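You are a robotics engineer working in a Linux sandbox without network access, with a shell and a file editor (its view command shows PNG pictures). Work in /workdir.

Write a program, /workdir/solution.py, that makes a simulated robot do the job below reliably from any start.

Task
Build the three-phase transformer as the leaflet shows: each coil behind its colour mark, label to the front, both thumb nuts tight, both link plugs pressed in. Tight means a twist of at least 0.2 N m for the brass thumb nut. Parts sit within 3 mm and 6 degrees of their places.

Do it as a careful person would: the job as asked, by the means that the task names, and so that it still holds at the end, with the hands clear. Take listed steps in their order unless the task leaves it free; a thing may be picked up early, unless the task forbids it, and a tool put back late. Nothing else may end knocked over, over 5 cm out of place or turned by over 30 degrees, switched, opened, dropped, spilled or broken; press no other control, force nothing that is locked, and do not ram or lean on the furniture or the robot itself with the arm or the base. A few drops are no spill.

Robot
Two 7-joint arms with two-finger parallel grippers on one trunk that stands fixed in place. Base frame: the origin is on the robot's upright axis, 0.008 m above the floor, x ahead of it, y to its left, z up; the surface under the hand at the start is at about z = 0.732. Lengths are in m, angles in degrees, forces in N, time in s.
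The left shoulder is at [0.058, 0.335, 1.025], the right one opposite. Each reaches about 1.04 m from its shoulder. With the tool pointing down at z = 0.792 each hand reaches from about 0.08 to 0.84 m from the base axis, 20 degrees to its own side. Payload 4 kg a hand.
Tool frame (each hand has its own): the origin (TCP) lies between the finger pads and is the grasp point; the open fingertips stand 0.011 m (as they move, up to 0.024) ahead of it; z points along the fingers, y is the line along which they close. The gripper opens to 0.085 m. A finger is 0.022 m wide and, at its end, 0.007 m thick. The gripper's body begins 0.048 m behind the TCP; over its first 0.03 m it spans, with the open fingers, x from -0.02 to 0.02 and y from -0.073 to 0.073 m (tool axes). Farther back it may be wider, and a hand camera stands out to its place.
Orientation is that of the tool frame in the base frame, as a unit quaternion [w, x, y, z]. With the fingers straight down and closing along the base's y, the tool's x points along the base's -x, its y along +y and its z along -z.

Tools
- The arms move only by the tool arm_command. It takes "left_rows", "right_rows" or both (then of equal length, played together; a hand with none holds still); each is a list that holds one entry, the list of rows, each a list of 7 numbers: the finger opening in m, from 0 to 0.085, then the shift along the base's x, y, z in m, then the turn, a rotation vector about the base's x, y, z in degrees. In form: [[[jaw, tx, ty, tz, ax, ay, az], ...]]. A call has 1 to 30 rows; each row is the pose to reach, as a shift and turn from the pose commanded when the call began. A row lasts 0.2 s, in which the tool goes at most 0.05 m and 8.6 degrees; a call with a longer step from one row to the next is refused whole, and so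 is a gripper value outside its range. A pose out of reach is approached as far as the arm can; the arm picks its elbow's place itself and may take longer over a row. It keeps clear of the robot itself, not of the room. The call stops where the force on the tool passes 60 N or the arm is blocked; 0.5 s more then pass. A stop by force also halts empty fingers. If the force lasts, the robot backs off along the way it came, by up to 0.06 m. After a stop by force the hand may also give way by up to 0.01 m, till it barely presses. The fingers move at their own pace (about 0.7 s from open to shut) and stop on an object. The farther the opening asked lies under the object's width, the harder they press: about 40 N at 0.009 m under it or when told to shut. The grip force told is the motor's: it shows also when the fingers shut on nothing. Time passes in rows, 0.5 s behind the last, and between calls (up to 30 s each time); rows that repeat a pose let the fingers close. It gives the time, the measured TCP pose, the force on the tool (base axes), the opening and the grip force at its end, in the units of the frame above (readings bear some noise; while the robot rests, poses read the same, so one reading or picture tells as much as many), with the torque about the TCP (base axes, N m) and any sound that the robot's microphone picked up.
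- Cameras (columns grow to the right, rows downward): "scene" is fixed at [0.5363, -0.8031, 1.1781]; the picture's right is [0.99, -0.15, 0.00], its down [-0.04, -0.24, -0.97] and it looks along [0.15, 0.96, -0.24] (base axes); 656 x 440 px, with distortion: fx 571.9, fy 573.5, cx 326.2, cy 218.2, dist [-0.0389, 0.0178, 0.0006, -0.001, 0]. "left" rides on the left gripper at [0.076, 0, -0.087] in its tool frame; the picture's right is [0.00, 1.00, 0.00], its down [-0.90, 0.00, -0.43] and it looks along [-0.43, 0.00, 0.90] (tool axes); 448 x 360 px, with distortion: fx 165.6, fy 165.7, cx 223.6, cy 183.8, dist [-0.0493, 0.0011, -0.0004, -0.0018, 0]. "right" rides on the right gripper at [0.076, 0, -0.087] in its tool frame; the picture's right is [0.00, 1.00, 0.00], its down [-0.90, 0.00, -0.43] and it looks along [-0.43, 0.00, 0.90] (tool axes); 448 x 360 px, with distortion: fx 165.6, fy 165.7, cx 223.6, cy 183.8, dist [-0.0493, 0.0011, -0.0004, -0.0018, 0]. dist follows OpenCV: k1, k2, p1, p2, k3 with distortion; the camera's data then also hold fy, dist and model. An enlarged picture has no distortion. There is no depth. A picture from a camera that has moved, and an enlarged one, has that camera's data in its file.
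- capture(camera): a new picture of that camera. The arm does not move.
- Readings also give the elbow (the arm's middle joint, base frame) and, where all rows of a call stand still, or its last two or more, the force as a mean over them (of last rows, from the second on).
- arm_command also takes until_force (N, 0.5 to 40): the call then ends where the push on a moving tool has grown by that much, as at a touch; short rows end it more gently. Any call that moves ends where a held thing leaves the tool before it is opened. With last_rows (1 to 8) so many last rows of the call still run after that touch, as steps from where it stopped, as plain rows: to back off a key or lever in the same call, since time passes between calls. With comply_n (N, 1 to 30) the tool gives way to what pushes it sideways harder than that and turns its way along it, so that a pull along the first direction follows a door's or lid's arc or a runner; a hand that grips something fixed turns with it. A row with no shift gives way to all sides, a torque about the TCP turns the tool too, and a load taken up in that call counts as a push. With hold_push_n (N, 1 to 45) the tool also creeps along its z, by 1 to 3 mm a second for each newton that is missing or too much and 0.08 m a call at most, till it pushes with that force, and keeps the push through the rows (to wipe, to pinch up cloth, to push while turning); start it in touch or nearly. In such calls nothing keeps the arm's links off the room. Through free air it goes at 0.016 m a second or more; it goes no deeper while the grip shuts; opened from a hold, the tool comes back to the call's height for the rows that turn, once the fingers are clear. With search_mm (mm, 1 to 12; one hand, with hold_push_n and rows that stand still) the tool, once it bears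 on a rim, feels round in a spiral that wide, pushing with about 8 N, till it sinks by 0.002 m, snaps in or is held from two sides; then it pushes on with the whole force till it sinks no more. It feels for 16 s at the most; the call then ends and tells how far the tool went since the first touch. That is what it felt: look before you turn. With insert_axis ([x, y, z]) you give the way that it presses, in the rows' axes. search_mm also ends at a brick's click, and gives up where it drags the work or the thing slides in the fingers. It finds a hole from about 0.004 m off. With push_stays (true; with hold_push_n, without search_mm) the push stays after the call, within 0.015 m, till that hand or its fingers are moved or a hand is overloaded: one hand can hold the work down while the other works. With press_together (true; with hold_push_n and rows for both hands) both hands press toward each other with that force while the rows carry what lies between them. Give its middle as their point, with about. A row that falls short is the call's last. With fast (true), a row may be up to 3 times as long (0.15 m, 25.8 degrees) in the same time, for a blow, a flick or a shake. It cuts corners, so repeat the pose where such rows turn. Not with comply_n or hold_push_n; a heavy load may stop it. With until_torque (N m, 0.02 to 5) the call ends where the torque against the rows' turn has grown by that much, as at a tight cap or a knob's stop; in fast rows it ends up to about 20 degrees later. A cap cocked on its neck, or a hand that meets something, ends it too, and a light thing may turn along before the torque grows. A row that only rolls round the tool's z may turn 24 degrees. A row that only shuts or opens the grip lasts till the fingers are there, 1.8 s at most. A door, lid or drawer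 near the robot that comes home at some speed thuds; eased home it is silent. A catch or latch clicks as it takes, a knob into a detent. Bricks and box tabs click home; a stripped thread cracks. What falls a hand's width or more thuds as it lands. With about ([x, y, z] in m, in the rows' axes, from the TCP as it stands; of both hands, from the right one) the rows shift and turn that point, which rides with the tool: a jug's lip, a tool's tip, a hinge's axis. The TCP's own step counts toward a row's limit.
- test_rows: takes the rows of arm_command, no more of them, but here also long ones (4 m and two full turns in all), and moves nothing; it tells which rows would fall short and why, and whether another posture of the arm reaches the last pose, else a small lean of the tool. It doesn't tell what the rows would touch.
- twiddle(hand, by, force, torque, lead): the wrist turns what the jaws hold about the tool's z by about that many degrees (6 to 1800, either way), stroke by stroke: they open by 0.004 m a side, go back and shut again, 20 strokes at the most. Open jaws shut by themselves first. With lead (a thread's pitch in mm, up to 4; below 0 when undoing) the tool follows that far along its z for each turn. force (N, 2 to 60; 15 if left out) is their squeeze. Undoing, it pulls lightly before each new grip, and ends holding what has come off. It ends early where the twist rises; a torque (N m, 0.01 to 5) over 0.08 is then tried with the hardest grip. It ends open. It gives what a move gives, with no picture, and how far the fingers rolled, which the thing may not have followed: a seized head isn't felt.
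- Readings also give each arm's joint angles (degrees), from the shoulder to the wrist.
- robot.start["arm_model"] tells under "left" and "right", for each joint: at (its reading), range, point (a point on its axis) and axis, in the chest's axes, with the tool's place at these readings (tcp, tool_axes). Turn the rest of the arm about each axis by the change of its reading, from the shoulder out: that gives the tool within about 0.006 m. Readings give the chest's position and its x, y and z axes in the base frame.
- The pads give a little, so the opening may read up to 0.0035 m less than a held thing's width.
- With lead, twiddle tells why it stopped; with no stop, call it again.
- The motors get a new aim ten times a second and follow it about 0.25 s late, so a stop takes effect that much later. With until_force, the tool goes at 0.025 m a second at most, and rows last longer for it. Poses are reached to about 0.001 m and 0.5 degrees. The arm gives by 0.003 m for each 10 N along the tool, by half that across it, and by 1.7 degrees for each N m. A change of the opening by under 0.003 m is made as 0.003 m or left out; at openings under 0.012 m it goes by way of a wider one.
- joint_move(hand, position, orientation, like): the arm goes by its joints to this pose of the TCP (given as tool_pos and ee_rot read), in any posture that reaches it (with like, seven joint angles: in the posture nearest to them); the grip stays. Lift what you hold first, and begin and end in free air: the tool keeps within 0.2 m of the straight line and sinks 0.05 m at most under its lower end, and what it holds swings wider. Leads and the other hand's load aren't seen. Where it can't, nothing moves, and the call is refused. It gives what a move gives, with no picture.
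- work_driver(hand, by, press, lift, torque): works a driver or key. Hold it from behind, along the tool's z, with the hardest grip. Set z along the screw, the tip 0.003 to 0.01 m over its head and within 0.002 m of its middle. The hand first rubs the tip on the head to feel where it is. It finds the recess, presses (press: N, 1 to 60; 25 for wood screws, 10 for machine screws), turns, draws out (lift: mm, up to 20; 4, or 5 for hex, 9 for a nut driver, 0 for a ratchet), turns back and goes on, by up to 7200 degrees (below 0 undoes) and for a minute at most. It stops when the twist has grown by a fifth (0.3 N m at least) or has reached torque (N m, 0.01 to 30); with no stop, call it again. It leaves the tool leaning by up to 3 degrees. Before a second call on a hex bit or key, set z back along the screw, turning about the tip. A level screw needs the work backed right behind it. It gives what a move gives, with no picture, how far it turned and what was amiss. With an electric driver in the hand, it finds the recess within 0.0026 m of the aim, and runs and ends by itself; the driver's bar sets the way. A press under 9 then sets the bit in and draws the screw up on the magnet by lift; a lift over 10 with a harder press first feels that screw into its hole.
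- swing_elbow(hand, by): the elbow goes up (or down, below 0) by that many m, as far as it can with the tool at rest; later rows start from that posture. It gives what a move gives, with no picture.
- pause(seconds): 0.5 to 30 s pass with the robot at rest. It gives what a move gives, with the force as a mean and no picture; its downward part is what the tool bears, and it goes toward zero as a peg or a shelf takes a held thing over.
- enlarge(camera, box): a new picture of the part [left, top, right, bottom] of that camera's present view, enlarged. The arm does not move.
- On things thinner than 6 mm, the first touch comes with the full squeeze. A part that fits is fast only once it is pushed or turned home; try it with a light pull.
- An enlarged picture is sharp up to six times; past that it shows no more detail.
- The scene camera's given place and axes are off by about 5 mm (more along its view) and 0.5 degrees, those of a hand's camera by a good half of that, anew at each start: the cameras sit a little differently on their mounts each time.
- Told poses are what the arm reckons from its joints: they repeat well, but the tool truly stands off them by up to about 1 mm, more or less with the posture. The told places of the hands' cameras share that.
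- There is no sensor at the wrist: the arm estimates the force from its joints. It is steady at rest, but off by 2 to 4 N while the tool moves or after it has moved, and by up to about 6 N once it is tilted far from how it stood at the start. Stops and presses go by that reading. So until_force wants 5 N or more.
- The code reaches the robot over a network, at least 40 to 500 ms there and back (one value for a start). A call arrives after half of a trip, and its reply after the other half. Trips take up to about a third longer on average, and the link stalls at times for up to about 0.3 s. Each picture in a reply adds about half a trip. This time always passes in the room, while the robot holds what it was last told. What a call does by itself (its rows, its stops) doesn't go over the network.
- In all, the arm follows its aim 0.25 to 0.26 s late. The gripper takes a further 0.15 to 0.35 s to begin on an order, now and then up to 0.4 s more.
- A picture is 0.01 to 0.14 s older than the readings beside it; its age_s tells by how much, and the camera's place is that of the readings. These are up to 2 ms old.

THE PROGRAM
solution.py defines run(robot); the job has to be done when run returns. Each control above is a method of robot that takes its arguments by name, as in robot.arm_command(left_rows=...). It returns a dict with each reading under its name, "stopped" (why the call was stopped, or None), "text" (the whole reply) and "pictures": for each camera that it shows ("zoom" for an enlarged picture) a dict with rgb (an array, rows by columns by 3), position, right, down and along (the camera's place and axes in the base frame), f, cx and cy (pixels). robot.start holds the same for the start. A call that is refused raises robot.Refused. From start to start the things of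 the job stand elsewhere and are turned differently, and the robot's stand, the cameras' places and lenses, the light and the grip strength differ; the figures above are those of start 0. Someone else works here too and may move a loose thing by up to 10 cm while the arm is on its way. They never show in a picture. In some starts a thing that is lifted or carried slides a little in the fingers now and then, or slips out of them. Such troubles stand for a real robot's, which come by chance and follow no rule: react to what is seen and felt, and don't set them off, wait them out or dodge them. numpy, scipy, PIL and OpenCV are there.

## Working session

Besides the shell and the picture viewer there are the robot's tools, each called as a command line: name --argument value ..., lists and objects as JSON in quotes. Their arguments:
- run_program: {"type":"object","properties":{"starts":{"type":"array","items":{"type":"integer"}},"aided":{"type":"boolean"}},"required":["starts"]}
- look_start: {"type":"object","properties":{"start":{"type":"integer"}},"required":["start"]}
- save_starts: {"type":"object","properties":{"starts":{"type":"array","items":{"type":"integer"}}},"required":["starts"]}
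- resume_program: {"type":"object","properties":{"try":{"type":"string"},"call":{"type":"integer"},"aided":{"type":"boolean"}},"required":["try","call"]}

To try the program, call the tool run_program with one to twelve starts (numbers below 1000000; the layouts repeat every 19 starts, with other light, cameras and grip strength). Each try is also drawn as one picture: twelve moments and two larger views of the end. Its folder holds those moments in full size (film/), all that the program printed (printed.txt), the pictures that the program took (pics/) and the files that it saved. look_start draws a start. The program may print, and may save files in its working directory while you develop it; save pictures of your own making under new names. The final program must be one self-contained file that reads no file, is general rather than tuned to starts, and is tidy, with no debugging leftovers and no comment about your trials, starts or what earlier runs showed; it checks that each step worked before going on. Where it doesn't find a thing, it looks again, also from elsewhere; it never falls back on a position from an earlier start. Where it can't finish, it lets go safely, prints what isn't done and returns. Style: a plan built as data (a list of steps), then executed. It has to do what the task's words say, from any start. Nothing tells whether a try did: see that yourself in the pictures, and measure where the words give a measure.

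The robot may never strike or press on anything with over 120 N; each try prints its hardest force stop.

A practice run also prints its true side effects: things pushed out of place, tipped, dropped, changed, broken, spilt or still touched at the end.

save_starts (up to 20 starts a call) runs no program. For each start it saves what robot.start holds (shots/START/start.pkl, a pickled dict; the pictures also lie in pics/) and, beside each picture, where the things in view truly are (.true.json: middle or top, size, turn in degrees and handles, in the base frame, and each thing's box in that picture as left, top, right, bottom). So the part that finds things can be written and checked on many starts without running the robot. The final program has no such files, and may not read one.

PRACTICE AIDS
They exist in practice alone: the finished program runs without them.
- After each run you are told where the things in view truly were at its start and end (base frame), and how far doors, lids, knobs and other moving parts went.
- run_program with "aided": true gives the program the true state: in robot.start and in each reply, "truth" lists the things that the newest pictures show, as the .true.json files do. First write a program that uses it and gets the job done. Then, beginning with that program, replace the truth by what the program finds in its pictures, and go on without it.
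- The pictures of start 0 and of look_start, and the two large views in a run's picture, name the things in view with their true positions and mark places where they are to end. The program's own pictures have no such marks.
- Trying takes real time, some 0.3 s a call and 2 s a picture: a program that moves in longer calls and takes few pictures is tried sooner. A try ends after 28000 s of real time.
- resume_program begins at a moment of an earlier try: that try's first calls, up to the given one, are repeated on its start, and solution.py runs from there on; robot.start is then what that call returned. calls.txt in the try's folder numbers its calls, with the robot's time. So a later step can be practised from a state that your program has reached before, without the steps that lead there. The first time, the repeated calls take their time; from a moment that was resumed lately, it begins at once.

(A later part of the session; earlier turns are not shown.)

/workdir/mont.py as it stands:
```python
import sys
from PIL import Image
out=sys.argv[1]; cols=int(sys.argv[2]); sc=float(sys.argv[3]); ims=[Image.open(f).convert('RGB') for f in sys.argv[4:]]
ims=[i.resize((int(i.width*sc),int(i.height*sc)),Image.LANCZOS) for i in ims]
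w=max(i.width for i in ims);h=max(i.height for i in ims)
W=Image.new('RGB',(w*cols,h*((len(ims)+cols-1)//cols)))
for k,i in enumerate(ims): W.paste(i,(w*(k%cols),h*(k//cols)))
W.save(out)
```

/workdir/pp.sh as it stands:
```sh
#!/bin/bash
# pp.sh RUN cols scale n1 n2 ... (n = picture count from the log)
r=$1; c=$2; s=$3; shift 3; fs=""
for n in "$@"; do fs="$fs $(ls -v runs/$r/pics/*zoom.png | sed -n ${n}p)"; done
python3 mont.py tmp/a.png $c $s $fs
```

```bash
cd /workdir && cat off.py t2.py lay.py && ls runs && cut -c1-190 runs/014_start2/log.txt | head -120
```

```text
import glob,pickle,time
exec(''.join(open(f).read()+'\n\n' for f in sorted(glob.glob('src/[0-4]*.py'))))
from PIL import Image
np.set_printoptions(precision=2,suppress=True,linewidth=200)
class E0: pass
def load(f):
    D=pickle.load(open(f,'rb')); e=E0(); e.correction=np.eye(4); e.balance=None
    ms=[inv(d['tool'])@camera_pose(d['pic']) for d in D]; st=np.array([step_between(ms[0],m) for m in ms]); e.mount=nudged(ms[0],st.mean(0)); e.sd=st.std(0)
    V=[View(e,d['pic'],d['opening']) for d in D]
    for v,d in zip(V,D): v.tag=d['tag']
    T=list({(t['name'],tuple(t['centre'])):t for d in D for t in d['truth']}.values())
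    return e,V,T
def tp(t): return pose([*t['centre'][:2],t['foot_top_z'][0]])@turn('z',t['yaw'])
def mmdeg(s): return np.r_[s[:3]*1e3,np.degrees(s[3:])]
def overlay(v,items,sc=1.0,blockers=()):
    im=cv2.resize(v.rgb,None,fx=sc,fy=sc,interpolation=cv2.INTER_CUBIC)
    for shape,f in items:
        eye=v.camera[:3,3]; P=apply(f,shape.outline(apply(inv(f),eye))[:,:3]); P=P[~hidden(eye,P,placed(f,shape.solids),-0.00025)&~hidden(eye,P,v.hand+list(blockers))]
        for q in v.project(P):
            if abs(q).max()<2000: cv2.circle(im,tuple(int(round(w*16)) for w in (q+.5)*sc-.5),13,(255,0,255),-1,cv2.LINE_AA,4)
    return im
def sheet(ims,cols,name='tmp/a.png',sc=1):
    ims=[cv2.resize(i,None,fx=sc,fy=sc,interpolation=cv2.INTER_AREA) for i in ims]
    while len(ims)%cols: ims.append(ims[0]*0)
    Image.fromarray(np.vstack([np.hstack(ims[i:i+cols]) for i in range(0,len(ims),cols)])).save(name)
KINDS={'iron yoke':IRON_YOKE,'clamp bar':CLAMP_BAR,'brass thumb nut':THUMB_NUT,'link plug':LINK_PLUG}|{c+' coil':COILS[c] for c in LIMB_X}
def ready(f):
    e,V,T=load(f); b=tp([t for t in T if t['name']=='transformer base'][0]); e.tint=mat_tint([v.rgb for v in V[:6]])
    return e,V,T,fit_mount([v for v in V if v.tag=='base'],e,b)
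def undump(f):
    d=pickle.load(open(f,'rb')); e=E0(); e.__dict__.update(d['eye'])
    d['views']=[View(e,dict(rgb=v['rgb'],f=v['focus'],cx=v['centre'][0]+.5,cy=v['centre'][1]+.5,position=v['told'][:3,3],right=v['told'][:3,0],down=v['told'][:3,1],along=v['told'][:3,2]),v['opening']) for v in d['views']]
    d['K']={k.name:k for k in [*KINDS.values(),PLUG_HOLDER]}[d['kind']]; return d
from off import *
import sys
ims=[]
for n,f in enumerate(sorted(glob.glob('runs/00*/data.pkl'))):
    e,V,T=load(f); e.tint=mat_tint([v.rgb for v in V[:6]]); t0=time.time()
    b=recognise_base(V[:6],Chart(shift(z=0.74),(0.2,1.05),(-0.4,0.9))); B=fit_mount([v for v in V if v.tag=='base'],e,b)
    known=placed(B,BASE.solids+STUDS); print(f,mmdeg(step_between(b,B)),fit_edges(V[:6],BASE,b,leeway(4,.01),reaches=(4,3))[1],time.time()-t0)
    ch=Chart(B,(-0.56,0.33),(-0.34,0.3)); out=''
    for s in candidates(V[:6],ch,PLUG_HOLDER,known): print('  holder',apply(inv(B),s[:3,3])*1e3,end='')
    s=min(candidates(V[:6],ch,PLUG_HOLDER,known),key=lambda s:norm(s[:3,3]-B[:3,3])); vs=sorted([v for v in V if v.tag=='link plug'],key=lambda v:norm(v.project(s[:3,3])-v.size/2))[:2]
    F,q=recognise(vs,PLUG_HOLDER,s,B[2,3],known); print(mmdeg(step_between(np.eye(4),inv(B)@F)),q); ims.append(overlay(vs[0],[(HOLDER,F)]))
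    for t in T:
        if t['name'] not in KINDS: continue
        k=KINDS[t['name']]; t0=time.time()
        vs=sorted([v for v in V if v.tag==t['name']],key=lambda v:norm(v.project(np.array(t['centre']))-v.size/2))[:2]
        r=k.shape.radius+0.03
        c=candidates(vs,Chart(pose([*t['centre'][:2],B[2,3]]),(-r,r),(-r,r)),k,known)
        s=min(c,key=lambda s:norm(s[:2,3]-t['centre'][:2]))
        F,q=recognise(vs,k,s,B[2,3],known)
        out+=f" | {t['name'][:5]} {norm(apply(F,k.shape.middle)-t['centre'])*1e3:.1f} y{wrap(heading(F[:3,0])-t['yaw']):.0f} t{tilt(F)-t['tilt']:.0f} {colour_fit(vs,k.shape,F):.2f} {q:.2f}"
        if t['tilt']>0: ims.append(overlay(vs[0],[(k.shape,F)]))
    print('  ',out,round(time.time()-t0,1))
sheet(ims,4,sc=0.9)
for k in KINDS.values(): t0=time.time(); print(k.name,len(k.grasps[0]),k.grasps[2].min(),time.time()-t0)
import json,glob,numpy as np,sys,os
def things(s):
    T={}
    for f in glob.glob(f'shots/{s}/pics/*.true.json'):
        d=json.load(open(f))
        d=d if isinstance(d,list) else d.get('things',d)
        for t in d: T[(t['name'],tuple(t['centre']))]=t
    return list(T.values())
if __name__=='__main__':
  for s in map(int,sys.argv[1:]):
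    T=things(s)
    print(s,s%19,min(t['foot_top_z'][0] for t in T if 'coil' in t['name']),' '.join(f"{t['name'].split()[0][:3]}{t['name'].split()[-1][:2]}({t['centre'][0]:.2f},{t['centre'][1]:.2f},{t['yaw']:.0f}{','+str(t['tilt']) if t['tilt'] else ''})" for t in sorted(T,key=lambda t:t['name']) if any(w in t['name'] for w in ['d coil','n coil','w coil','yoke','clamp bar','thumb','link','transformer base'])))
002_start1
003_start13
004_start13
006_start13
007_start0
007_start10
007_start11
007_start15
007_start18
007_start5
008_start10
009_start0
009_start11
009_start18
009_start5
011_start1
012_start2
013_start2
014_start2
[25 p12 t38] mount left [-0.42, 0.62, 0.45, 0.22, 0.07, -0.03] base [587.8 262.7 736. ] -90.2 0.25
[25 p12 t38] ===== the yellow coil on its limb
[29 p14 t46] recognise yellow coil 1.52 col 0.57 at [640.1 478.8 761.7] err [ 1.1  1.8 -0.3] dyaw -0 tilt 0/0
[29 p14 t46] recognise yellow coil 0.53 col 0.01 at [753.9 448.8 761. ] err [114.9 -28.2  -1. ] dyaw 96 tilt 90/0
[29 p14 t46] leg left last tips [ 0.   0.  32.9] w 0.052000000000000005 | pick lean 0 roll 80 tipped 0 | put lean 0 roll -89 2.6s
[31 p15 t55] follow yellow coil 1.27 col 0.30 step(tool) [ 52.8 -12.3  -0.2  -0.1   0.5  -1.6] at [624.2 530.7 762.1] err [0.2 0.7 0.1] dyaw -0 tilt 0/0
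[34 p15 t62] grip 40.0 -> 51.6 39.0 F [ 2.  -1.9  1.1]
[39 p17 t72] follow yellow coil 1.69 col 0.74 step(tool) [-0.1  0.4  0.1 -0.3 -0.5 -0.5] at [606.9 324.6 878.1] err [-0.1  1.6  0.1] dyaw 0 tilt 1/0
[43 p20 t75] follow yellow coil 1.66 col 0.72 step(tool) [-0.  -0.1 -0.   0.1  0.   0. ] at [607.8 324.5 860.2] err [0.8 0.5 0.2] dyaw -0 tilt 0/0
[46 p21 t81]   arm_command {'until_force': 10} | stop: row 18 (left hand): TOUCH |  [608.5 324.8 827. ] F [0.7, -1.0, -0.2] M [0.14, 0.09, 0.1] w 0.0516 38.9
[46 p21 t81] lower gap -0.5
[47 p21 t82] grip 61.6 -> 61.9 0.0 F [ 1.3 -0.9  1.4]
[48 p21 t84] ===== the green coil on its limb
[52 p23 t91] recognise green coil 1.29 col 0.40 at [734.3 429.8 761.9] err [ 1.3  1.8 -0.1] dyaw -0 tilt 0/0
[52 p23 t91] leg left last tips [ 0.  -0.   5.4] w 0.052000000000000005 | pick lean 0 roll 41 tipped 0 | put lean 0 roll 97 2.5s
[54 p24 t98] follow green coil 1.77 col 0.78 step(tool) [-0.8  0.5  0.3  0.1  0.3  0. ] at [734.2 428.9 761.5] err [ 1.2  0.9 -0.5] dyaw -0 tilt 0/0
[57 p24 t105] grip 40.0 -> 51.2 38.5 F [ 2.2 -1.8  0.9]
[61 p26 t111] follow green coil 1.24 col 0.32 step(tool) [-1.   0.3  0.2 -0.1 -0.3 -0.2] at [607.2 262.  877.8] err [ 1.2  1.  -0.2] dyaw -0 tilt 0/0
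[62 p27 t111]    base 0.68 [-0.18, 0.21, -0.25, 0.08, 0.05, -0.07]
[65 p29 t113] follow green coil 1.16 col 0.26 step(tool) [ 0.3 -0.  -0.   0.1  0.3  0.1] at [607.4 262.6 859.7] err [ 0.4  0.6 -0.3] dyaw -0 tilt 1/0
[66 p30 t113]    base 0.67 [-0.19, 0.17, -0.09, 0.1, 0.08, -0.04]
[68 p30 t119]   arm_command {'until_force': 10} | stop: row 17 (left hand): TOUCH |  [607.5 262.5 799.9] F [1.1, 0.2, 0.7] M [0.03, 0.24, 0.02] w 0.0512 38.5
[68 p30 t119] lower gap -0.3
[69 p30 t121] grip 61.2 -> 60.7 0.0 F [ 1.2 -0.1  2.3]
[70 p30 t122] ===== the red coil on its limb
[74 p32 t128] recognise red coil 1.33 col 0.43 at [549.4 484.6 761.6] err [ 0.4  1.6 -0.4] dyaw 1 tilt 0/0
[74 p32 t128] leg left last tips [ 0.  -0.  12.3] w 0.052000000000000005 | pick lean 0 roll 54 tipped 0 | put lean 0 roll 104 2.8s
[76 p33 t136] follow red coil 1.74 col 0.74 step(tool) [-0.7  0.4  0.3  0.   0.2  0.1] at [549.5 483.8 761.3] err [ 0.5  0.8 -0.7] dyaw 1 tilt 0/0
[79 p33 t142] grip 40.0 -> 49.9 36.7 F [ 2.5 -0.7  0.6]
[83 p35 t150] follow red coil 1.59 col 0.67 step(tool) [-0.4  0.3 -0.3  0.2 -0.3 -0. ] at [607.5 200.3 877.6] err [ 0.5  0.3 -0.4] dyaw 1 tilt 0/0
[84 p36 t150]    base 0.73 [-0.24, 0.16, 0.3, 0.08, 0.06, -0.02]
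[87 p38 t152] follow red coil 1.57 col 0.66 step(tool) [ 0.1  0.   0.   0.   0.1 -0.1] at [607.5 200.4 859.7] err [ 0.5  0.4 -0.3] dyaw 0 tilt 0/0
[88 p39 t152]    base 0.74 [-0.19, 0.12, 0.36, 0.11, 0.07, -0.01]
[90 p39 t158]   arm_command {'until_force': 10} | stop: row 17 (left hand): TOUCH |  [607.3 200.5 806.1] F [1.6, -1.2, -0.1] M [0.07, 0.45, -0.01] w 0.0499 36.8
[90 p39 t158] lower gap -0.7
[91 p39 t160] grip 59.9 -> 60.4 0.0 F [ 1.8 -1.3  1. ]
[92 p39 t161] ===== the yoke on the limbs
[96 p41 t167] recognise iron yoke 1.69 col 0.86 at [658.1 593.7 747.4] err [ 0.1  1.7 -0.6] dyaw 180 tilt 0/0
[96 p41 t167] recognise iron yoke 1.37 col 0.72 at [650.  599.  747.9] err [-8.   7.  -0.1] dyaw 180 tilt 0/0
[96 p41 t167] leg left last tips [ 0.  -0.   2.6] w 0.024 | pick lean 0 roll -57 tipped 0 | put lean 0 roll -83 0.9s
[98 p42 t174] follow iron yoke 1.86 col 0.91 step(tool) [ 0.5  0.9 -0.1  0.   0.1  0.1] at [658.1 592.7 747.5] err [ 0.1  0.7 -0.5] dyaw 180 tilt 0/0
[101 p42 t181] grip 12.0 -> 24.0 39.0 F [ 1.3 -2.5  3.1]
[106 p44 t189] follow iron yoke 1.51 col 0.63 step(tool) [-0.6  0.4 -0.2  0.1 -1.2 -0. ] at [607.2 263.3 864.7] err [ 1.2  1.3 -0.3] dyaw 180 tilt 2/1
[107 p45 t189]    base 0.77 [-0.3, 0.04, -0.34, 0.01, 0.03, -0.03]
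[110 p47 t191] follow iron yoke 1.57 col 0.62 step(tool) [ 0.  -0.1 -0.3 -0.  -0.   0.1] at [607.1 262.6 845.8] err [ 1.1  0.6 -0.2] dyaw 180 tilt 1/1
[111 p48 t191]    base 0.75 [-0.32, -0.21, -0.05, 0.03, 0.01, -0.06]
[113 p48 t194]   arm_command {'until_force': 10} | stop: row 3 (left hand): TOUCH |  [607.6 262.2 855.9] F [2.2, -1.0, -4.3] M [0.2, 0.36, 0.09] w 0.024 38.6
[113 p48 t194] lower gap -0.3
[114 p48 t196] grip 34.0 -> 34.3 0.0 F [ 3.  -1.2  0. ]
[115 p48 t197] ===== the clamp bar on the yoke
[119 p50 t204] recognise clamp bar 1.97 col 1.00 at [731.  237.1 743.3] err [1.  1.1 0.3] dyaw -180 tilt 0/0
[119 p50 t204] recognise clamp bar 1.39 col 0.73 at [740.9 264.7 741.8] err [10.9 28.7 -1.2] dyaw -180 tilt 0/0
[119 p50 t204] leg left last tips [ 0.  -0.   3.2] w 0.033 | pick lean 0 roll 79 tipped 0 | put lean 0 roll -83 1.6s
[121 p51 t212] follow clamp bar 1.95 col 0.99 step(tool) [-0.6  0.1  0.7  0.   0.  -0.1] at [730.9 236.4 742.6] err [ 0.9  0.4 -0.4] dyaw -180 tilt 0/0
[124 p51 t218] grip 21.0 -> 33.1 39.2 F [ 1.9 -0.8  0.8]
[129 p53 t228] follow clamp bar 1.25 col 0.37 step(tool) [ 0.   0.3 -2.1  0.1 -0.3 -0.1] at [607.5 262.2 892. ] err [0.5 1.2 1. ] dyaw -180 tilt 1/1
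[130 p54 t228]    base 0.69 [-0.33, 0.18, 0.85, 0.0, 0.02, 0.05]
[133 p56 t230] follow clamp bar 1.28 col 0.37 step(tool) [-0.   0.   0.2  0.2  0.1 -0. ] at [607.2 262.5 871.6] err [0.2 0.5 0.6] dyaw 180 tilt 0/0
[134 p57 t230]    base 0.69 [-0.35, 0.21, 0.69, -0.0, 0.03, 0.07]
[136 p57 t234]   arm_command {'until_force': 10} | stop: row 8 (left hand): TOUCH |  [607.9 262.1 869.3] F [2.4, 0.2, 1.8] M [-0.1, 0.41, 0.04] w 0.0329 39.2
[136 p57 t234] lower gap 0.8
[137 p57 t236] grip 42.9 -> 43.2 0.0 F [ 2.9 -0.1  1. ]
[138 p57 t238] ===== the left thumb nut on its stud
[142 p59 t244] recognise thumb nut 1.60 col 0.95 at [634.7  72.5 743.6] err [ 1.7  0.5 -0.4] dyaw -52 tilt 0/0
[142 p59 t244] recognise thumb nut 0.00 col 0.00 at [561.2  63.4 744. ] err [-71.8  -8.6   0. ] dyaw -150 tilt 0/0
[142 p59 t244] leg left last tips [-0.  -0.   4.5] w 0.026000000000000002 | pick lean 0 roll -3 tipped 0 | put lean 0 roll 117 4.9s
[144 p60 t255] follow thumb nut 1.76 col 1.00 step(tool) [-0.5  0.9 -0.   0.1  0.2 -0. ] at [633.9  71.9 743.6] err [ 0.9 -0.1 -0.4] dyaw -52 tilt 0/0
[147 p60 t262] grip 14.0 -> 25.6 38.4 F [ 3.1 -0.8  2. ]
[152 p62 t271] follow thumb nut 1.61 col 0.80 step(tool) [ 0.3  0.3  0.1  0.1 -0.   0. ] at [608.  359.7 900.8] err [ 1.   0.7 -0.2] dyaw -52 tilt 0/0
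[153 p63 t271]    base 0.76 [0.09, 0.92, -0.28, 0.13, 0.06, -0.07]
[156 p65 t274] follow thumb nut 1.64 col 0.82 step(tool) [-0.   0.   0.   0.1 -0.1 -0. ] at [608.  359.9 883.1] err [1.  0.9 0.1] dyaw -52 tilt 0/0
[157 p66 t274]    base 0.75 [-0.04, 0.81, -0.35, 0.11, 0.12, -0.05]
[159 p66 t278]   arm_command {'until_force': 6} | stop: row 5 (left hand): TOUCH |  [607.3 359.  893.7] F [2.1, -1.2, 1.2] M [0.16, 0.44, 0.01] w 0.0256 39.0
[159 p66 t278] lower gap 6.9
[160 p66 t328]   twiddle {'hand': 'left', 'by': 720, 'lead': 1.25} | stop: None | {'fingers rolled': 720.0, 'strokes': 5} [607.6 359.2 891.7] F [2.1, -0.6, 0.6] M [0.0, 0.54, -0.07] w 0.0384
[161 p67 t328] follow thumb nut 1.56 col 0.74 step(tool) [ 0.4  0.3 -0.3  0.3  0.6 -0. ] at [607.5 359.1 870.8] err [ 0.5  0.1 -0.2] dyaw -50 tilt 1/0
[163 p67 t388]   twiddle {'hand': 'left', 'by': 720, 'lead': 1.25} | stop: None | {'fingers rolled': 720.0, 'strokes': 6} [608.1 358.9 889.4] F [1.5, -0.6, -0.2] M [0.04, 0.25, 0.03] w 0.038
[164 p68 t388] follow thumb nut 1.59 col 0.77 step(tool) [-0.1 -0.3 -0.5  0.4  0.5 -0. ] at [607.8 359.3 868.9] err [ 0.8  0.3 -0.1] dyaw -46 tilt 1/0
[166 p68 t438]   twiddle {'hand': 'left', 'by': np.float64(648.5121509847344), 'lead': 1.25} | stop: None | {'fingers rolled': 648.0, 'strokes': 5} [608.  359.5 886.1] F [1.4, -1.2, 1.2] M [
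[167 p69 t438] follow thumb nut 1.67 col 0.83 step(tool) [-0.1  0.5 -0.5 -0.3  0.3  0. ] at [607.9 359.7 867.1] err [0.9 0.7 0.1] dyaw -116 tilt 0/0
[169 p69 t464]   twiddle {'hand': 'left', 'by': np.float64(149.12791625610046), 'lead': 1.25} | stop: None | {'fingers rolled': 149.0, 'strokes': 3} [608.  359.1 887. ] F [1.5, 0.5, 0.5] M [
[170 p70 t464] follow thumb nut 1.55 col 0.72 step(tool) [ 0.1  0.1 -0.2 -0.2  0.3  0. ] at [607.7 359.8 866.8] err [0.7 0.8 0.8] dyaw 33 tilt 0/0
[172 p70 t467] grip 48.4 -> 48.4 0.0 F [1.5 0.6 0.8]
[173 p70 t469] ===== the right thumb nut on its stud
[177 p72 t476] recognise thumb nut 0.06 col -0.28 at [594.4  63.7 735.5] err [-135.6   18.7   -8.5] dyaw -12 tilt 102/0
[181 p74 t484] recognise thumb nut 1.56 col 0.90 at [731.5  45.6 743.5] err [ 1.5  0.6 -0.5] dyaw 47 tilt 0/0
[181 p74 t484] recognise thumb nut 0.67 col 0.38 at [754.    7.8 740.1] err [ 24.  -37.2  -3.9] dyaw 72 tilt 107/0
[181 p74 t484] leg left last tips [ 0.  -0.   4.5] w 0.026000000000000002 | pick lean 4 roll -6 tipped 4 | put lean 0 roll -103 10.5s
[183 p75 t504] follow thumb nut 1.74 col 0.99 step(tool) [-0.5  0.9 -0.2  0.   0.2 -0. ] at [730.6  45.1 743.7] err [ 0.6  0.1 -0.3] dyaw 47 tilt 0/0
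[186 p75 t511] grip 14.0 -> 25.2 39.1 F [ 1.5 -0.8  1.3]
[190 p77 t517] follow thumb nut 1.76 col 0.90 step(tool) [ 0.   0.2 -0.3 -1.2 -2.7  0. ] at [607.  165.7 901.4] err [1.  0.7 0.4] dyaw 47 tilt 3/4
[191 p78 t517]    base 0.76 [-0.25, 0.15, 0.91, 0.01, -0.02, -0.05]
[194 p80 t520] follow thumb nut 1.74 col 0.91 step(tool) [ 0.1  0.1 -0.2 -0.5  0.3 -0. ] at [606.4 165.3 884.1] err [0.4 0.3 0.1] dyaw 47 tilt 0/1
[195 p81 t520]    base 0.77 [-0.45, 0.19, 0.81, -0.0, 0.06, -0.07]
[197 p81 t524]   arm_command {'until_force': 6} | stop: row 4 (left hand): TOUCH |  [606.6 166.2 893.1] F [2.7, -0.7, 2.8] M [0.04, 0.48, -0.1] w 0.0252 39.1
[197 p81 t524] lower gap 6.4
[198 p81 t585]   twiddle {'hand': 'left', 'by': 720, 'lead': 1.25} | stop: None | {'fingers rolled': 720.0, 'strokes': 5} [606.9 166.2 889. ] F [0.8, -1.2, 0.1] M [0.2, 0.18, 0.05] w 0.0379 
[199 p82 t585] follow thumb nut 1.77 col 0.99 step(tool) [ 0.1  0.1 -0.5 -0.   0.6 -0. ] at [606.3 165.2 871. ] err [0.3 0.2 0. ] dyaw 166 tilt 1/0
[201 p82 t646]   twiddle {'hand': 'left', 'by': 720, 'lead': 1.25} | stop: None | {'fingers rolled': 720.0, 'strokes': 5} [606.6 164.7 887.4] F [2.3, -1.5, 0.2] M [0.32, 0.36, 0.11] w 0.0379
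[202 p83 t646] follow thumb nut 1.78 col 0.99 step(tool) [-0.  -0.2 -0.7  0.2  0.5  0. ] at [606.5 165.  869.2] err [0.5 0.  0.2] dyaw 166 tilt 1/0
[204 p83 t711]   twiddle {'hand': 'left', 'by': np.float64(583.2590581841988), 'lead': 1.25} | stop: None | {'fingers rolled': 545.0, 'strokes': 6} [606.9 165.  888.5] F [1.9, -0.7, -0.1] M 
[205 p84 t711] follow thumb nut 1.73 col 0.96 step(tool) [-0.2  0.1 -0.4  0.2  0.4  0. ] at [606.5 165.1 867.5] err [0.5 0.1 0.5] dyaw 30 tilt 0/0
[207 p84 t713] grip 48.9 -> 48.8 0.1 F [ 2.7 -0.5  0.6]
[208 p84 t715] ===== the right thumb nut tight
[210 p85 t720] follow thumb nut 1.68 col 0.89 step(tool) [ 0.   0.1  0.5 -0.   0.7 -0. ] at [606.5 165.  867. ] err [ 0.5 -0.   0. ] dyaw 30 tilt 1/0
[212 p85 t750]   twiddle {'hand': 'left', 'by': 720, 'lead': 1.25, 'torque': 0.35} | stop: the twist at the wrist rose to the torque asked for | {'fingers rolled': 190.0, 'strokes': 4} [606.
[212 p85 t750]    TEXT ['fingers rolled: 190.0', 'strokes: 4', 'stopped: the twist at the wrist rose to the torque asked for']
[213 p86 t750] follow thumb nut 1.80 col 0.97 step(tool) [ 0.   0.1  0.1  0.2  0.8 -0. ] at [606.6 164.8 867. ] err [ 0.6 -0.2 -0. ] dyaw 167 tilt 1/0
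[215 p86 t753] grip 47.9 -> 48.0 0.1 F [ 2.1 -1.8 -1. ]
[216 p86 t755] ===== the left thumb nut tight
[218 p87 t758] follow thumb nut 1.66 col 0.86 step(tool) [0.3 0.7 0.2 0.3 0.6 0. ] at [607.9 359.1 866.6] err [ 0.9  0.1 -0.4] dyaw 33 tilt 1/0
[220 p87 t786]   twiddle {'hand': 'left', 'by': 720, 'lead': 1.25, 'torque': 0.35} | stop: the twist at the wrist rose to the torque asked for | {'fingers rolled': 78.0, 'strokes': 4} [607.8
[220 p87 t786]    TEXT ['fingers rolled: 78.0', 'strokes: 4', 'stopped: the twist at the wrist rose to the torque asked for']
[221 p88 t786] follow thumb nut 1.41 col 0.59 step(tool) [ 0.   0.3 -0.1  0.3  0.4 -0. ] at [607.7 359.1 866.7] err [ 0.7  0.1 -0.3] dyaw 33 tilt 1/0
[223 p88 t789] grip 49.1 -> 49.2 0.1 F [ 2.4 -1.8  0.6]
[224 p88 t790] ===== the right thumb nut tight
[226 p89 t794] follow thumb nut 1.68 col 0.88 step(tool) [-0.3  0.1  0.5 -0.2  0.7 -0. ] at [606.4 164.8 866.5] err [ 0.4 -0.2 -0.5] dyaw 167 tilt 1/0
[228 p89 t809]   twiddle {'hand': 'left', 'by': 720, 'lead': 1.25, 'torque': 0.35} | stop: the twist at the wrist rose to the torque asked for | {'fingers rolled': 1.0, 'strokes': 2} [606.5 
[228 p89 t809]    TEXT ['fingers rolled: 1.0', 'strokes: 2', 'stopped: the twist at the wrist rose to the torque asked for']
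[229 p90 t809] follow thumb nut 1.79 col 0.96 step(tool) [ 0.1 -0.1 -0.5  0.1  0.7 -0. ] at [606.6 164.8 867. ] err [ 0.6 -0.2 -0. ] dyaw 167 tilt 1/0
```

View /workdir/start0/pics/000_scene.png

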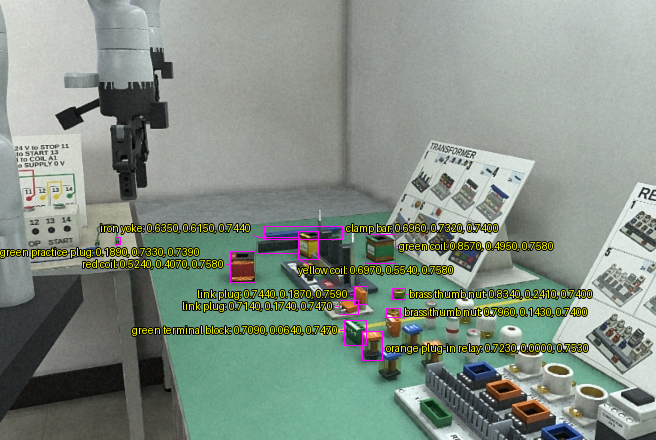

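```bash
cd /workdir && ls runs/014_start2 | head -20; ls runs/002_start1 runs/002_start1/pics | head -40; ls tmp | head -40; cut -c1-220 runs/014_start2/log.txt | sed -n 120,170p; python3 lay.py $(seq 0 18)
```

```text
calls.txt
film
film.png
fol_0031_6.pkl
fol_0039_8.pkl
fol_0043_9.pkl
fol_0054_16.pkl
fol_0061_18.pkl
fol_0065_20.pkl
fol_0076_28.pkl
fol_0083_30.pkl
fol_0087_32.pkl
fol_0098_41.pkl
fol_0106_43.pkl
fol_0110_45.pkl
fol_0121_54.pkl
fol_0129_56.pkl
fol_0133_58.pkl
fol_0144_67.pkl
fol_0152_69.pkl
runs/002_start1:
pics

runs/002_start1/pics:
000_left.json
000_left.png
000_right.json
000_right.png
000_scene.json
000_scene.png
a.png
b.png
cal13.npy
cols.npy
d_bar.png
d_coil.png
d_nut.png
d_plug.png
d_yoke.png
sheet0.png
sheet1.png
sheet2.png
sheet3.png
view0.py
[229 p90 t809] follow thumb nut 1.79 col 0.96 step(tool) [ 0.1 -0.1 -0.5  0.1  0.7 -0. ] at [606.6 164.8 867. ] err [ 0.6 -0.2 -0. ] dyaw 167 tilt 1/0
[231 p90 t812] grip 49.1 -> 49.2 0.1 F [ 1.1 -0.7  0.4]
[232 p90 t813] ===== the left link plug pressed in
[236 p92 t818] recognise link plug 0.26 col 0.11 at [889.6 219.4 750.8] err [304.6 142.4 -11.2] dyaw -129 tilt 90/0
[236 p92 t818] recognise link plug 0.32 col 0.13 at [895.9 277.7 751.5] err [310.9 200.7 -10.5] dyaw -88 tilt 90/0
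[240 p94 t825] recognise link plug 0.44 col 0.22 at [888.4 368.4 744.8] err [303.4 291.4 -17.2] dyaw 33 tilt 95/0
[240 p94 t825] recognise link plug 0.38 col 0.15 at [890.5 305.5 748.6] err [305.5 228.5 -13.4] dyaw 105 tilt 88/0
[244 p96 t833] recognise link plug 1.75 col 0.83 at [586.6  77.4 762. ] err [ 1.6  0.4 -0. ] dyaw 180 tilt 0/0
[244 p96 t833] recognise link plug 1.75 col 0.83 at [586.6  77.4 762. ] err [ 1.6  0.4 -0. ] dyaw 180 tilt 0/0
[244 p96 t833] leg left last tips [ 0.  -7.7 17.5] w 0.031 | pick lean 23 roll -154 tipped 0 | put lean 23 roll -175 2.2s
[247 p97 t844] follow link plug 1.79 col 0.91 step(tool) [-0.1 -0.4 -0.9 -0.1 -0.3 -0.2] at [586.3  77.  762.8] err [1.3 0.  0.8] dyaw 180 tilt 0/0
[250 p97 t851] grip 19.0 -> 30.7 38.8 F [ 3.  -1.3  1.3]
[254 p99 t858] follow link plug 1.58 col 0.75 step(tool) [-0.1  0.3 -0.4  0.3 -0.  -0.1] at [536.9 290.2 805.4] err [-0.1  0.2  0.4] dyaw 180 tilt 1/0
[255 p100 t858]    base 0.86 [-0.16, -0.56, 0.35, -0.03, -0.06, -0.07]
[258 p102 t860] follow link plug 1.57 col 0.75 step(tool) [ 0.1  0.  -0.1 -0.  -0.  -0.1] at [536.9 289.  787.8] err [-0.1  0.   0.8] dyaw -180 tilt 1/0
[259 p103 t860]    base 0.89 [-0.24, -0.62, 0.46, -0.04, -0.05, -0.06]
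[261 p103 t864]   arm_command {'until_force': 40} | stop: row 10 (left hand): TOUCH | {'heard': 'snap'} [535.3 288.4 793.9] F [3.7, -0.8, 2.2] M [-0.37, 0.34, 0.12] w 0.0307 39.0
[261 p103 t864] lower gap -0.3
[262 p103 t866] grip 40.7 -> 40.8 0.1 F [ 2.6 -0.4  0.9]
[263 p103 t868] ===== the right link plug pressed in
[268 p105 t877] recognise link plug 0.36 col 0.15 at [894.3 278.  751.5] err [357.3 -11.  -20.5] dyaw -122 tilt 90/1
[268 p105 t877] recognise link plug 0.38 col 0.19 at [887.8 217.6 744.6] err [350.8 -71.4 -27.4] dyaw 155 tilt 99/1
[272 p107 t884] recognise link plug 0.41 col 0.22 at [885.8 370.8 730.8] err [348.8  81.8 -41.2] dyaw 23 tilt 94/1
[272 p107 t884] recognise link plug 0.36 col 0.11 at [889.4 308.3 755.9] err [352.4  19.3 -16.1] dyaw -45 tilt 92/1
[276 p109 t892] recognise link plug 0.94 col 0.61 at [532.7  70.8 751.6] err [ -2.3  -6.2 -10.4] dyaw 158 tilt 90/0
[276 p109 t892] recognise link plug 0.99 col 0.40 at [522.9  80.4 755.9] err [-12.1   3.4  -6.1] dyaw -179 tilt 104/0
[280 p111 t899] recognise link plug 1.75 col 0.81 at [534.9  78.1 762.5] err [-0.1  1.1  0.5] dyaw 180 tilt 0/0
[280 p111 t899] recognise link plug 1.75 col 0.81 at [534.9  78.1 762.5] err [-0.1  1.1  0.5] dyaw 180 tilt 0/0
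[280 p111 t899] leg left last tips [-0.  5. 21.] w 0.031 | pick lean 0 roll 28 tipped 0 | put lean 0 roll -169 1.6s
[282 p112 t905] follow link plug 1.81 col 0.91 step(tool) [-0.2  0.7  0.2  0.1 -0.  -0.1] at [534.7  77.4 762.3] err [-0.3  0.4  0.3] dyaw 180 tilt 0/0
[285 p112 t912] grip 19.0 -> 30.7 39.1 F [ 2.6 -0.3  2.5]
[290 p114 t921] follow link plug 1.56 col 0.74 step(tool) [ 0.5  0.3 -0.7 -0.  -0.1 -0.3] at [537.3 236.7 806.2] err [-0.7  0.7  1.2] dyaw -180 tilt 0/0
[291 p115 t921]    base 0.88 [-1.39, 0.25, 0.61, 0.09, 0.04, -0.04]
[294 p117 t923] follow link plug 1.53 col 0.72 step(tool) [-0.  -0.  -0.  -0.  -0.1  0. ] at [536.1 235.6 787.8] err [-0.9  0.6  0.8] dyaw -180 tilt 1/0
[295 p118 t923]    base 0.89 [-1.33, 0.3, 0.51, 0.1, 0.02, -0.06]
[297 p118 t928]   arm_command {'until_force': 40} | stop: row 10 (left hand): TOUCH | {'heard': 'snap'} [541.2 235.6 799.5] F [1.4, -1.1, 2.0] M [0.04, 0.1, 0.09] w 0.0307 38.6
[297 p118 t928] lower gap 0.3
[298 p118 t929] grip 40.7 -> 40.8 0.1 F [ 1.4 -1.3  2.5]
0 0 0.732 branu(0.83,0.24,-91) branu(0.80,0.14,-116) claba(0.70,0.73,-168) greco(0.86,0.49,-74) iroyo(0.64,0.61,14) linpl(0.71,0.17,113,90) linpl(0.74,0.19,-78) redco(0.52,0.41,-92) yelco(0.70,0.55,-66)
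1 1 0.75 branu(0.62,0.07,151) branu(0.71,0.04,-89) claba(0.71,0.24,-95) greco(0.66,0.50,-124) iroyo(0.58,0.65,105) linpl(0.51,0.06,-87) linpl(0.56,0.06,-87) redco(0.46,0.42,-103) yelco(0.56,0.49,-94)
2 2 0.736 branu(0.63,0.07,-95) branu(0.73,0.04,-76) claba(0.73,0.24,-110) greco(0.73,0.43,-131) iroyo(0.66,0.59,-33) linpl(0.54,0.08,-90) linpl(0.58,0.08,-90) redco(0.55,0.48,-109) traba(0.59,0.26,-90) yelco(0.64,0.48,94)
3 3 0.74 branu(0.69,0.17,-46) branu(0.70,0.04,-115) claba(0.75,0.32,-90) greco(0.64,0.48,3) iroyo(0.51,0.60,-158) linpl(0.51,0.03,-89) linpl(0.56,0.03,-89) redco(0.55,0.43,-65) traba(0.55,0.21,-89) yelco(0.68,0.32,-101)
4 4 0.732 branu(0.75,0.12,-179) branu(0.64,0.04,-77) claba(0.72,0.29,-90) greco(0.65,0.49,-143) iroyo(0.51,0.58,-137) linpl(0.53,0.07,-84) linpl(0.58,0.07,-84) redco(0.41,0.31,-75) traba(0.56,0.26,-84) yelco(0.57,0.45,-78)
5 5 0.746 branu(0.69,0.06,-96) branu(0.68,-0.01,-98) claba(0.71,0.20,-92) greco(0.76,0.36,-118) iroyo(0.79,0.46,-152) linpl(0.53,-0.01,-92) linpl(0.61,-0.01,54,102) redco(0.42,0.32,-52) traba(0.59,0.17,-92) yelco(0.65,0.37,-102)
6 6 0.74 branu(0.64,0.07,-79) branu(0.62,-0.03,-63) claba(0.74,0.21,63) greco(0.75,0.41,-119) iroyo(0.39,0.37,83) linpl(0.54,0.03,-88) linpl(0.58,0.03,-88) redco(0.47,0.42,-86) yelco(0.61,0.41,-88)
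7 7 0.744 branu(0.66,0.10,-104) branu(0.74,0.09,-97) claba(0.71,0.23,99) greco(0.72,0.46,-67) iroyo(0.75,0.56,-168) linpl(0.53,0.07,-85) linpl(0.61,0.07,1,89) redco(0.43,0.36,-94) traba(0.57,0.26,-85) yelco(0.59,0.48,-91)
8 8 0.735 branu(0.74,0.20,-116) branu(0.81,0.17,-47) claba(0.72,0.36,93) greco(0.74,0.53,-71) iroyo(0.44,0.66,159) linpl(0.58,0.14,-80) linpl(0.63,0.15,-80) redco(0.52,0.52,-102) traba(0.60,0.34,-80) yelco(0.60,0.56,-79)
9 9 0.747 branu(0.64,-0.00,-99) branu(0.75,0.03,-107) claba(0.69,0.14,-91) greco(0.72,0.36,-85) iroyo(0.70,0.50,13) linpl(0.52,0.02,-89) linpl(0.57,0.02,-89) redco(0.47,0.38,40) traba(0.57,0.20,-89) yelco(0.59,0.42,-78)
10 10 0.75 branu(0.71,-0.10,178) branu(0.75,-0.15,-76) claba(0.83,0.01,-120) greco(0.84,0.17,-106) iroyo(0.51,0.04,113) linpl(0.59,-0.09,-104) linpl(0.67,-0.12,-100,70) redco(0.52,0.18,-102) yelco(0.76,0.23,-94)
11 11 0.733 branu(0.67,0.26,-171) branu(0.77,0.22,-48) claba(0.72,0.37,-93) greco(0.68,0.61,135) iroyo(0.48,0.76,158) linpl(0.59,0.22,-78,90) linpl(0.61,0.22,-78) redco(0.37,0.53,-81) traba(0.57,0.40,-78) yelco(0.56,0.62,-79)
12 12 0.732 branu(0.70,0.11,-86) branu(0.77,0.07,153) claba(0.82,0.23,-63) greco(0.77,0.43,-27) iroyo(0.60,0.59,-146) linpl(0.60,0.11,-83) linpl(0.65,0.12,-83) redco(0.51,0.47,-71) traba(0.63,0.30,-83) yelco(0.63,0.47,-72)
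13 13 0.737 branu(0.76,0.11,-107) branu(0.68,0.01,-81) claba(0.73,0.33,-63) greco(0.73,0.49,-77) iroyo(0.39,0.42,-38) linpl(0.55,0.06,-85) linpl(0.60,0.06,-85) redco(0.51,0.46,-93) traba(0.58,0.25,-85) yelco(0.59,0.46,-79)
14 14 0.732 branu(0.81,0.30,-132) branu(0.82,0.19,-71) claba(0.83,0.46,110) greco(0.74,0.60,-158) iroyo(0.67,0.75,-31) linpl(0.68,0.18,69,90) linpl(0.71,0.20,-80) redco(0.55,0.53,12) traba(0.69,0.38,-80) yelco(0.67,0.58,-75)
15 15 0.738 branu(0.67,0.04,133) branu(0.76,0.07,-89) claba(0.77,0.23,85) greco(0.78,0.44,-77) iroyo(0.44,0.37,65) linpl(0.47,0.10,26,90) linpl(0.61,0.06,-89) redco(0.55,0.47,-20) traba(0.61,0.25,-89) yelco(0.64,0.48,-72)
16 16 0.734 branu(0.65,0.24,-93) branu(0.74,0.29,-136) claba(0.71,0.50,73) greco(0.70,0.67,-37) iroyo(0.42,0.69,-167) linpl(0.55,0.24,-79) linpl(0.59,0.25,-79) redco(0.37,0.49,-101) traba(0.56,0.43,-79) yelco(0.56,0.65,2)
17 17 0.75 branu(0.72,-0.04,-105) branu(0.75,-0.12,-74) claba(0.83,0.02,-99) greco(0.86,0.21,-60) iroyo(0.73,0.44,0) linpl(0.60,-0.04,-101) linpl(0.65,-0.06,-101) redco(0.60,0.32,-144) yelco(0.75,0.33,164)
18 18 0.749 branu(0.62,0.01,-82) branu(0.70,0.03,-104) claba(0.75,0.23,-79) greco(0.74,0.39,-74) iroyo(0.68,0.27,95) linpl(0.50,0.03,-87,98) linpl(0.57,0.04,-85) redco(0.41,0.28,-84) traba(0.56,0.22,-85) yelco(0.56,0.43,-95)
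```

View /workdir/runs/014_start2/film.png

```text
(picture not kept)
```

```bash
cd /workdir && ls runs/003_start13/pics runs/004_start13/pics | head -60; ./pp.sh 014_start2 3 1.0 1 2 3 4 5 6
```

```text
runs/003_start13/pics:
000_left.json
000_left.png
000_right.json
000_right.png
000_scene.json
000_scene.png
001_zoom.json
001_zoom.png
002_zoom.json
002_zoom.png
003_zoom.json
003_zoom.png
004_zoom.json
004_zoom.png
005_zoom.json
005_zoom.png
008_left.json
008_left.png
009_zoom.json
009_zoom.png
010_zoom.json
010_zoom.png
012_left.json
012_left.png
013_zoom.json
013_zoom.png
016_left.json
016_left.png
017_zoom.json
017_zoom.png

runs/004_start13/pics:
000_left.json
000_left.png
000_right.json
000_right.png
000_scene.json
000_scene.png
001_zoom.json
001_zoom.png
002_zoom.json
002_zoom.png
004_zoom.json
004_zoom.png
005_zoom.json
005_zoom.png
007_zoom.json
007_zoom.png
008_zoom.json
008_zoom.png
010_zoom.json
010_zoom.png
011_zoom.json
011_zoom.png
013_zoom.json
013_zoom.png
014_zoom.json
014_zoom.png
016_zoom.json
```

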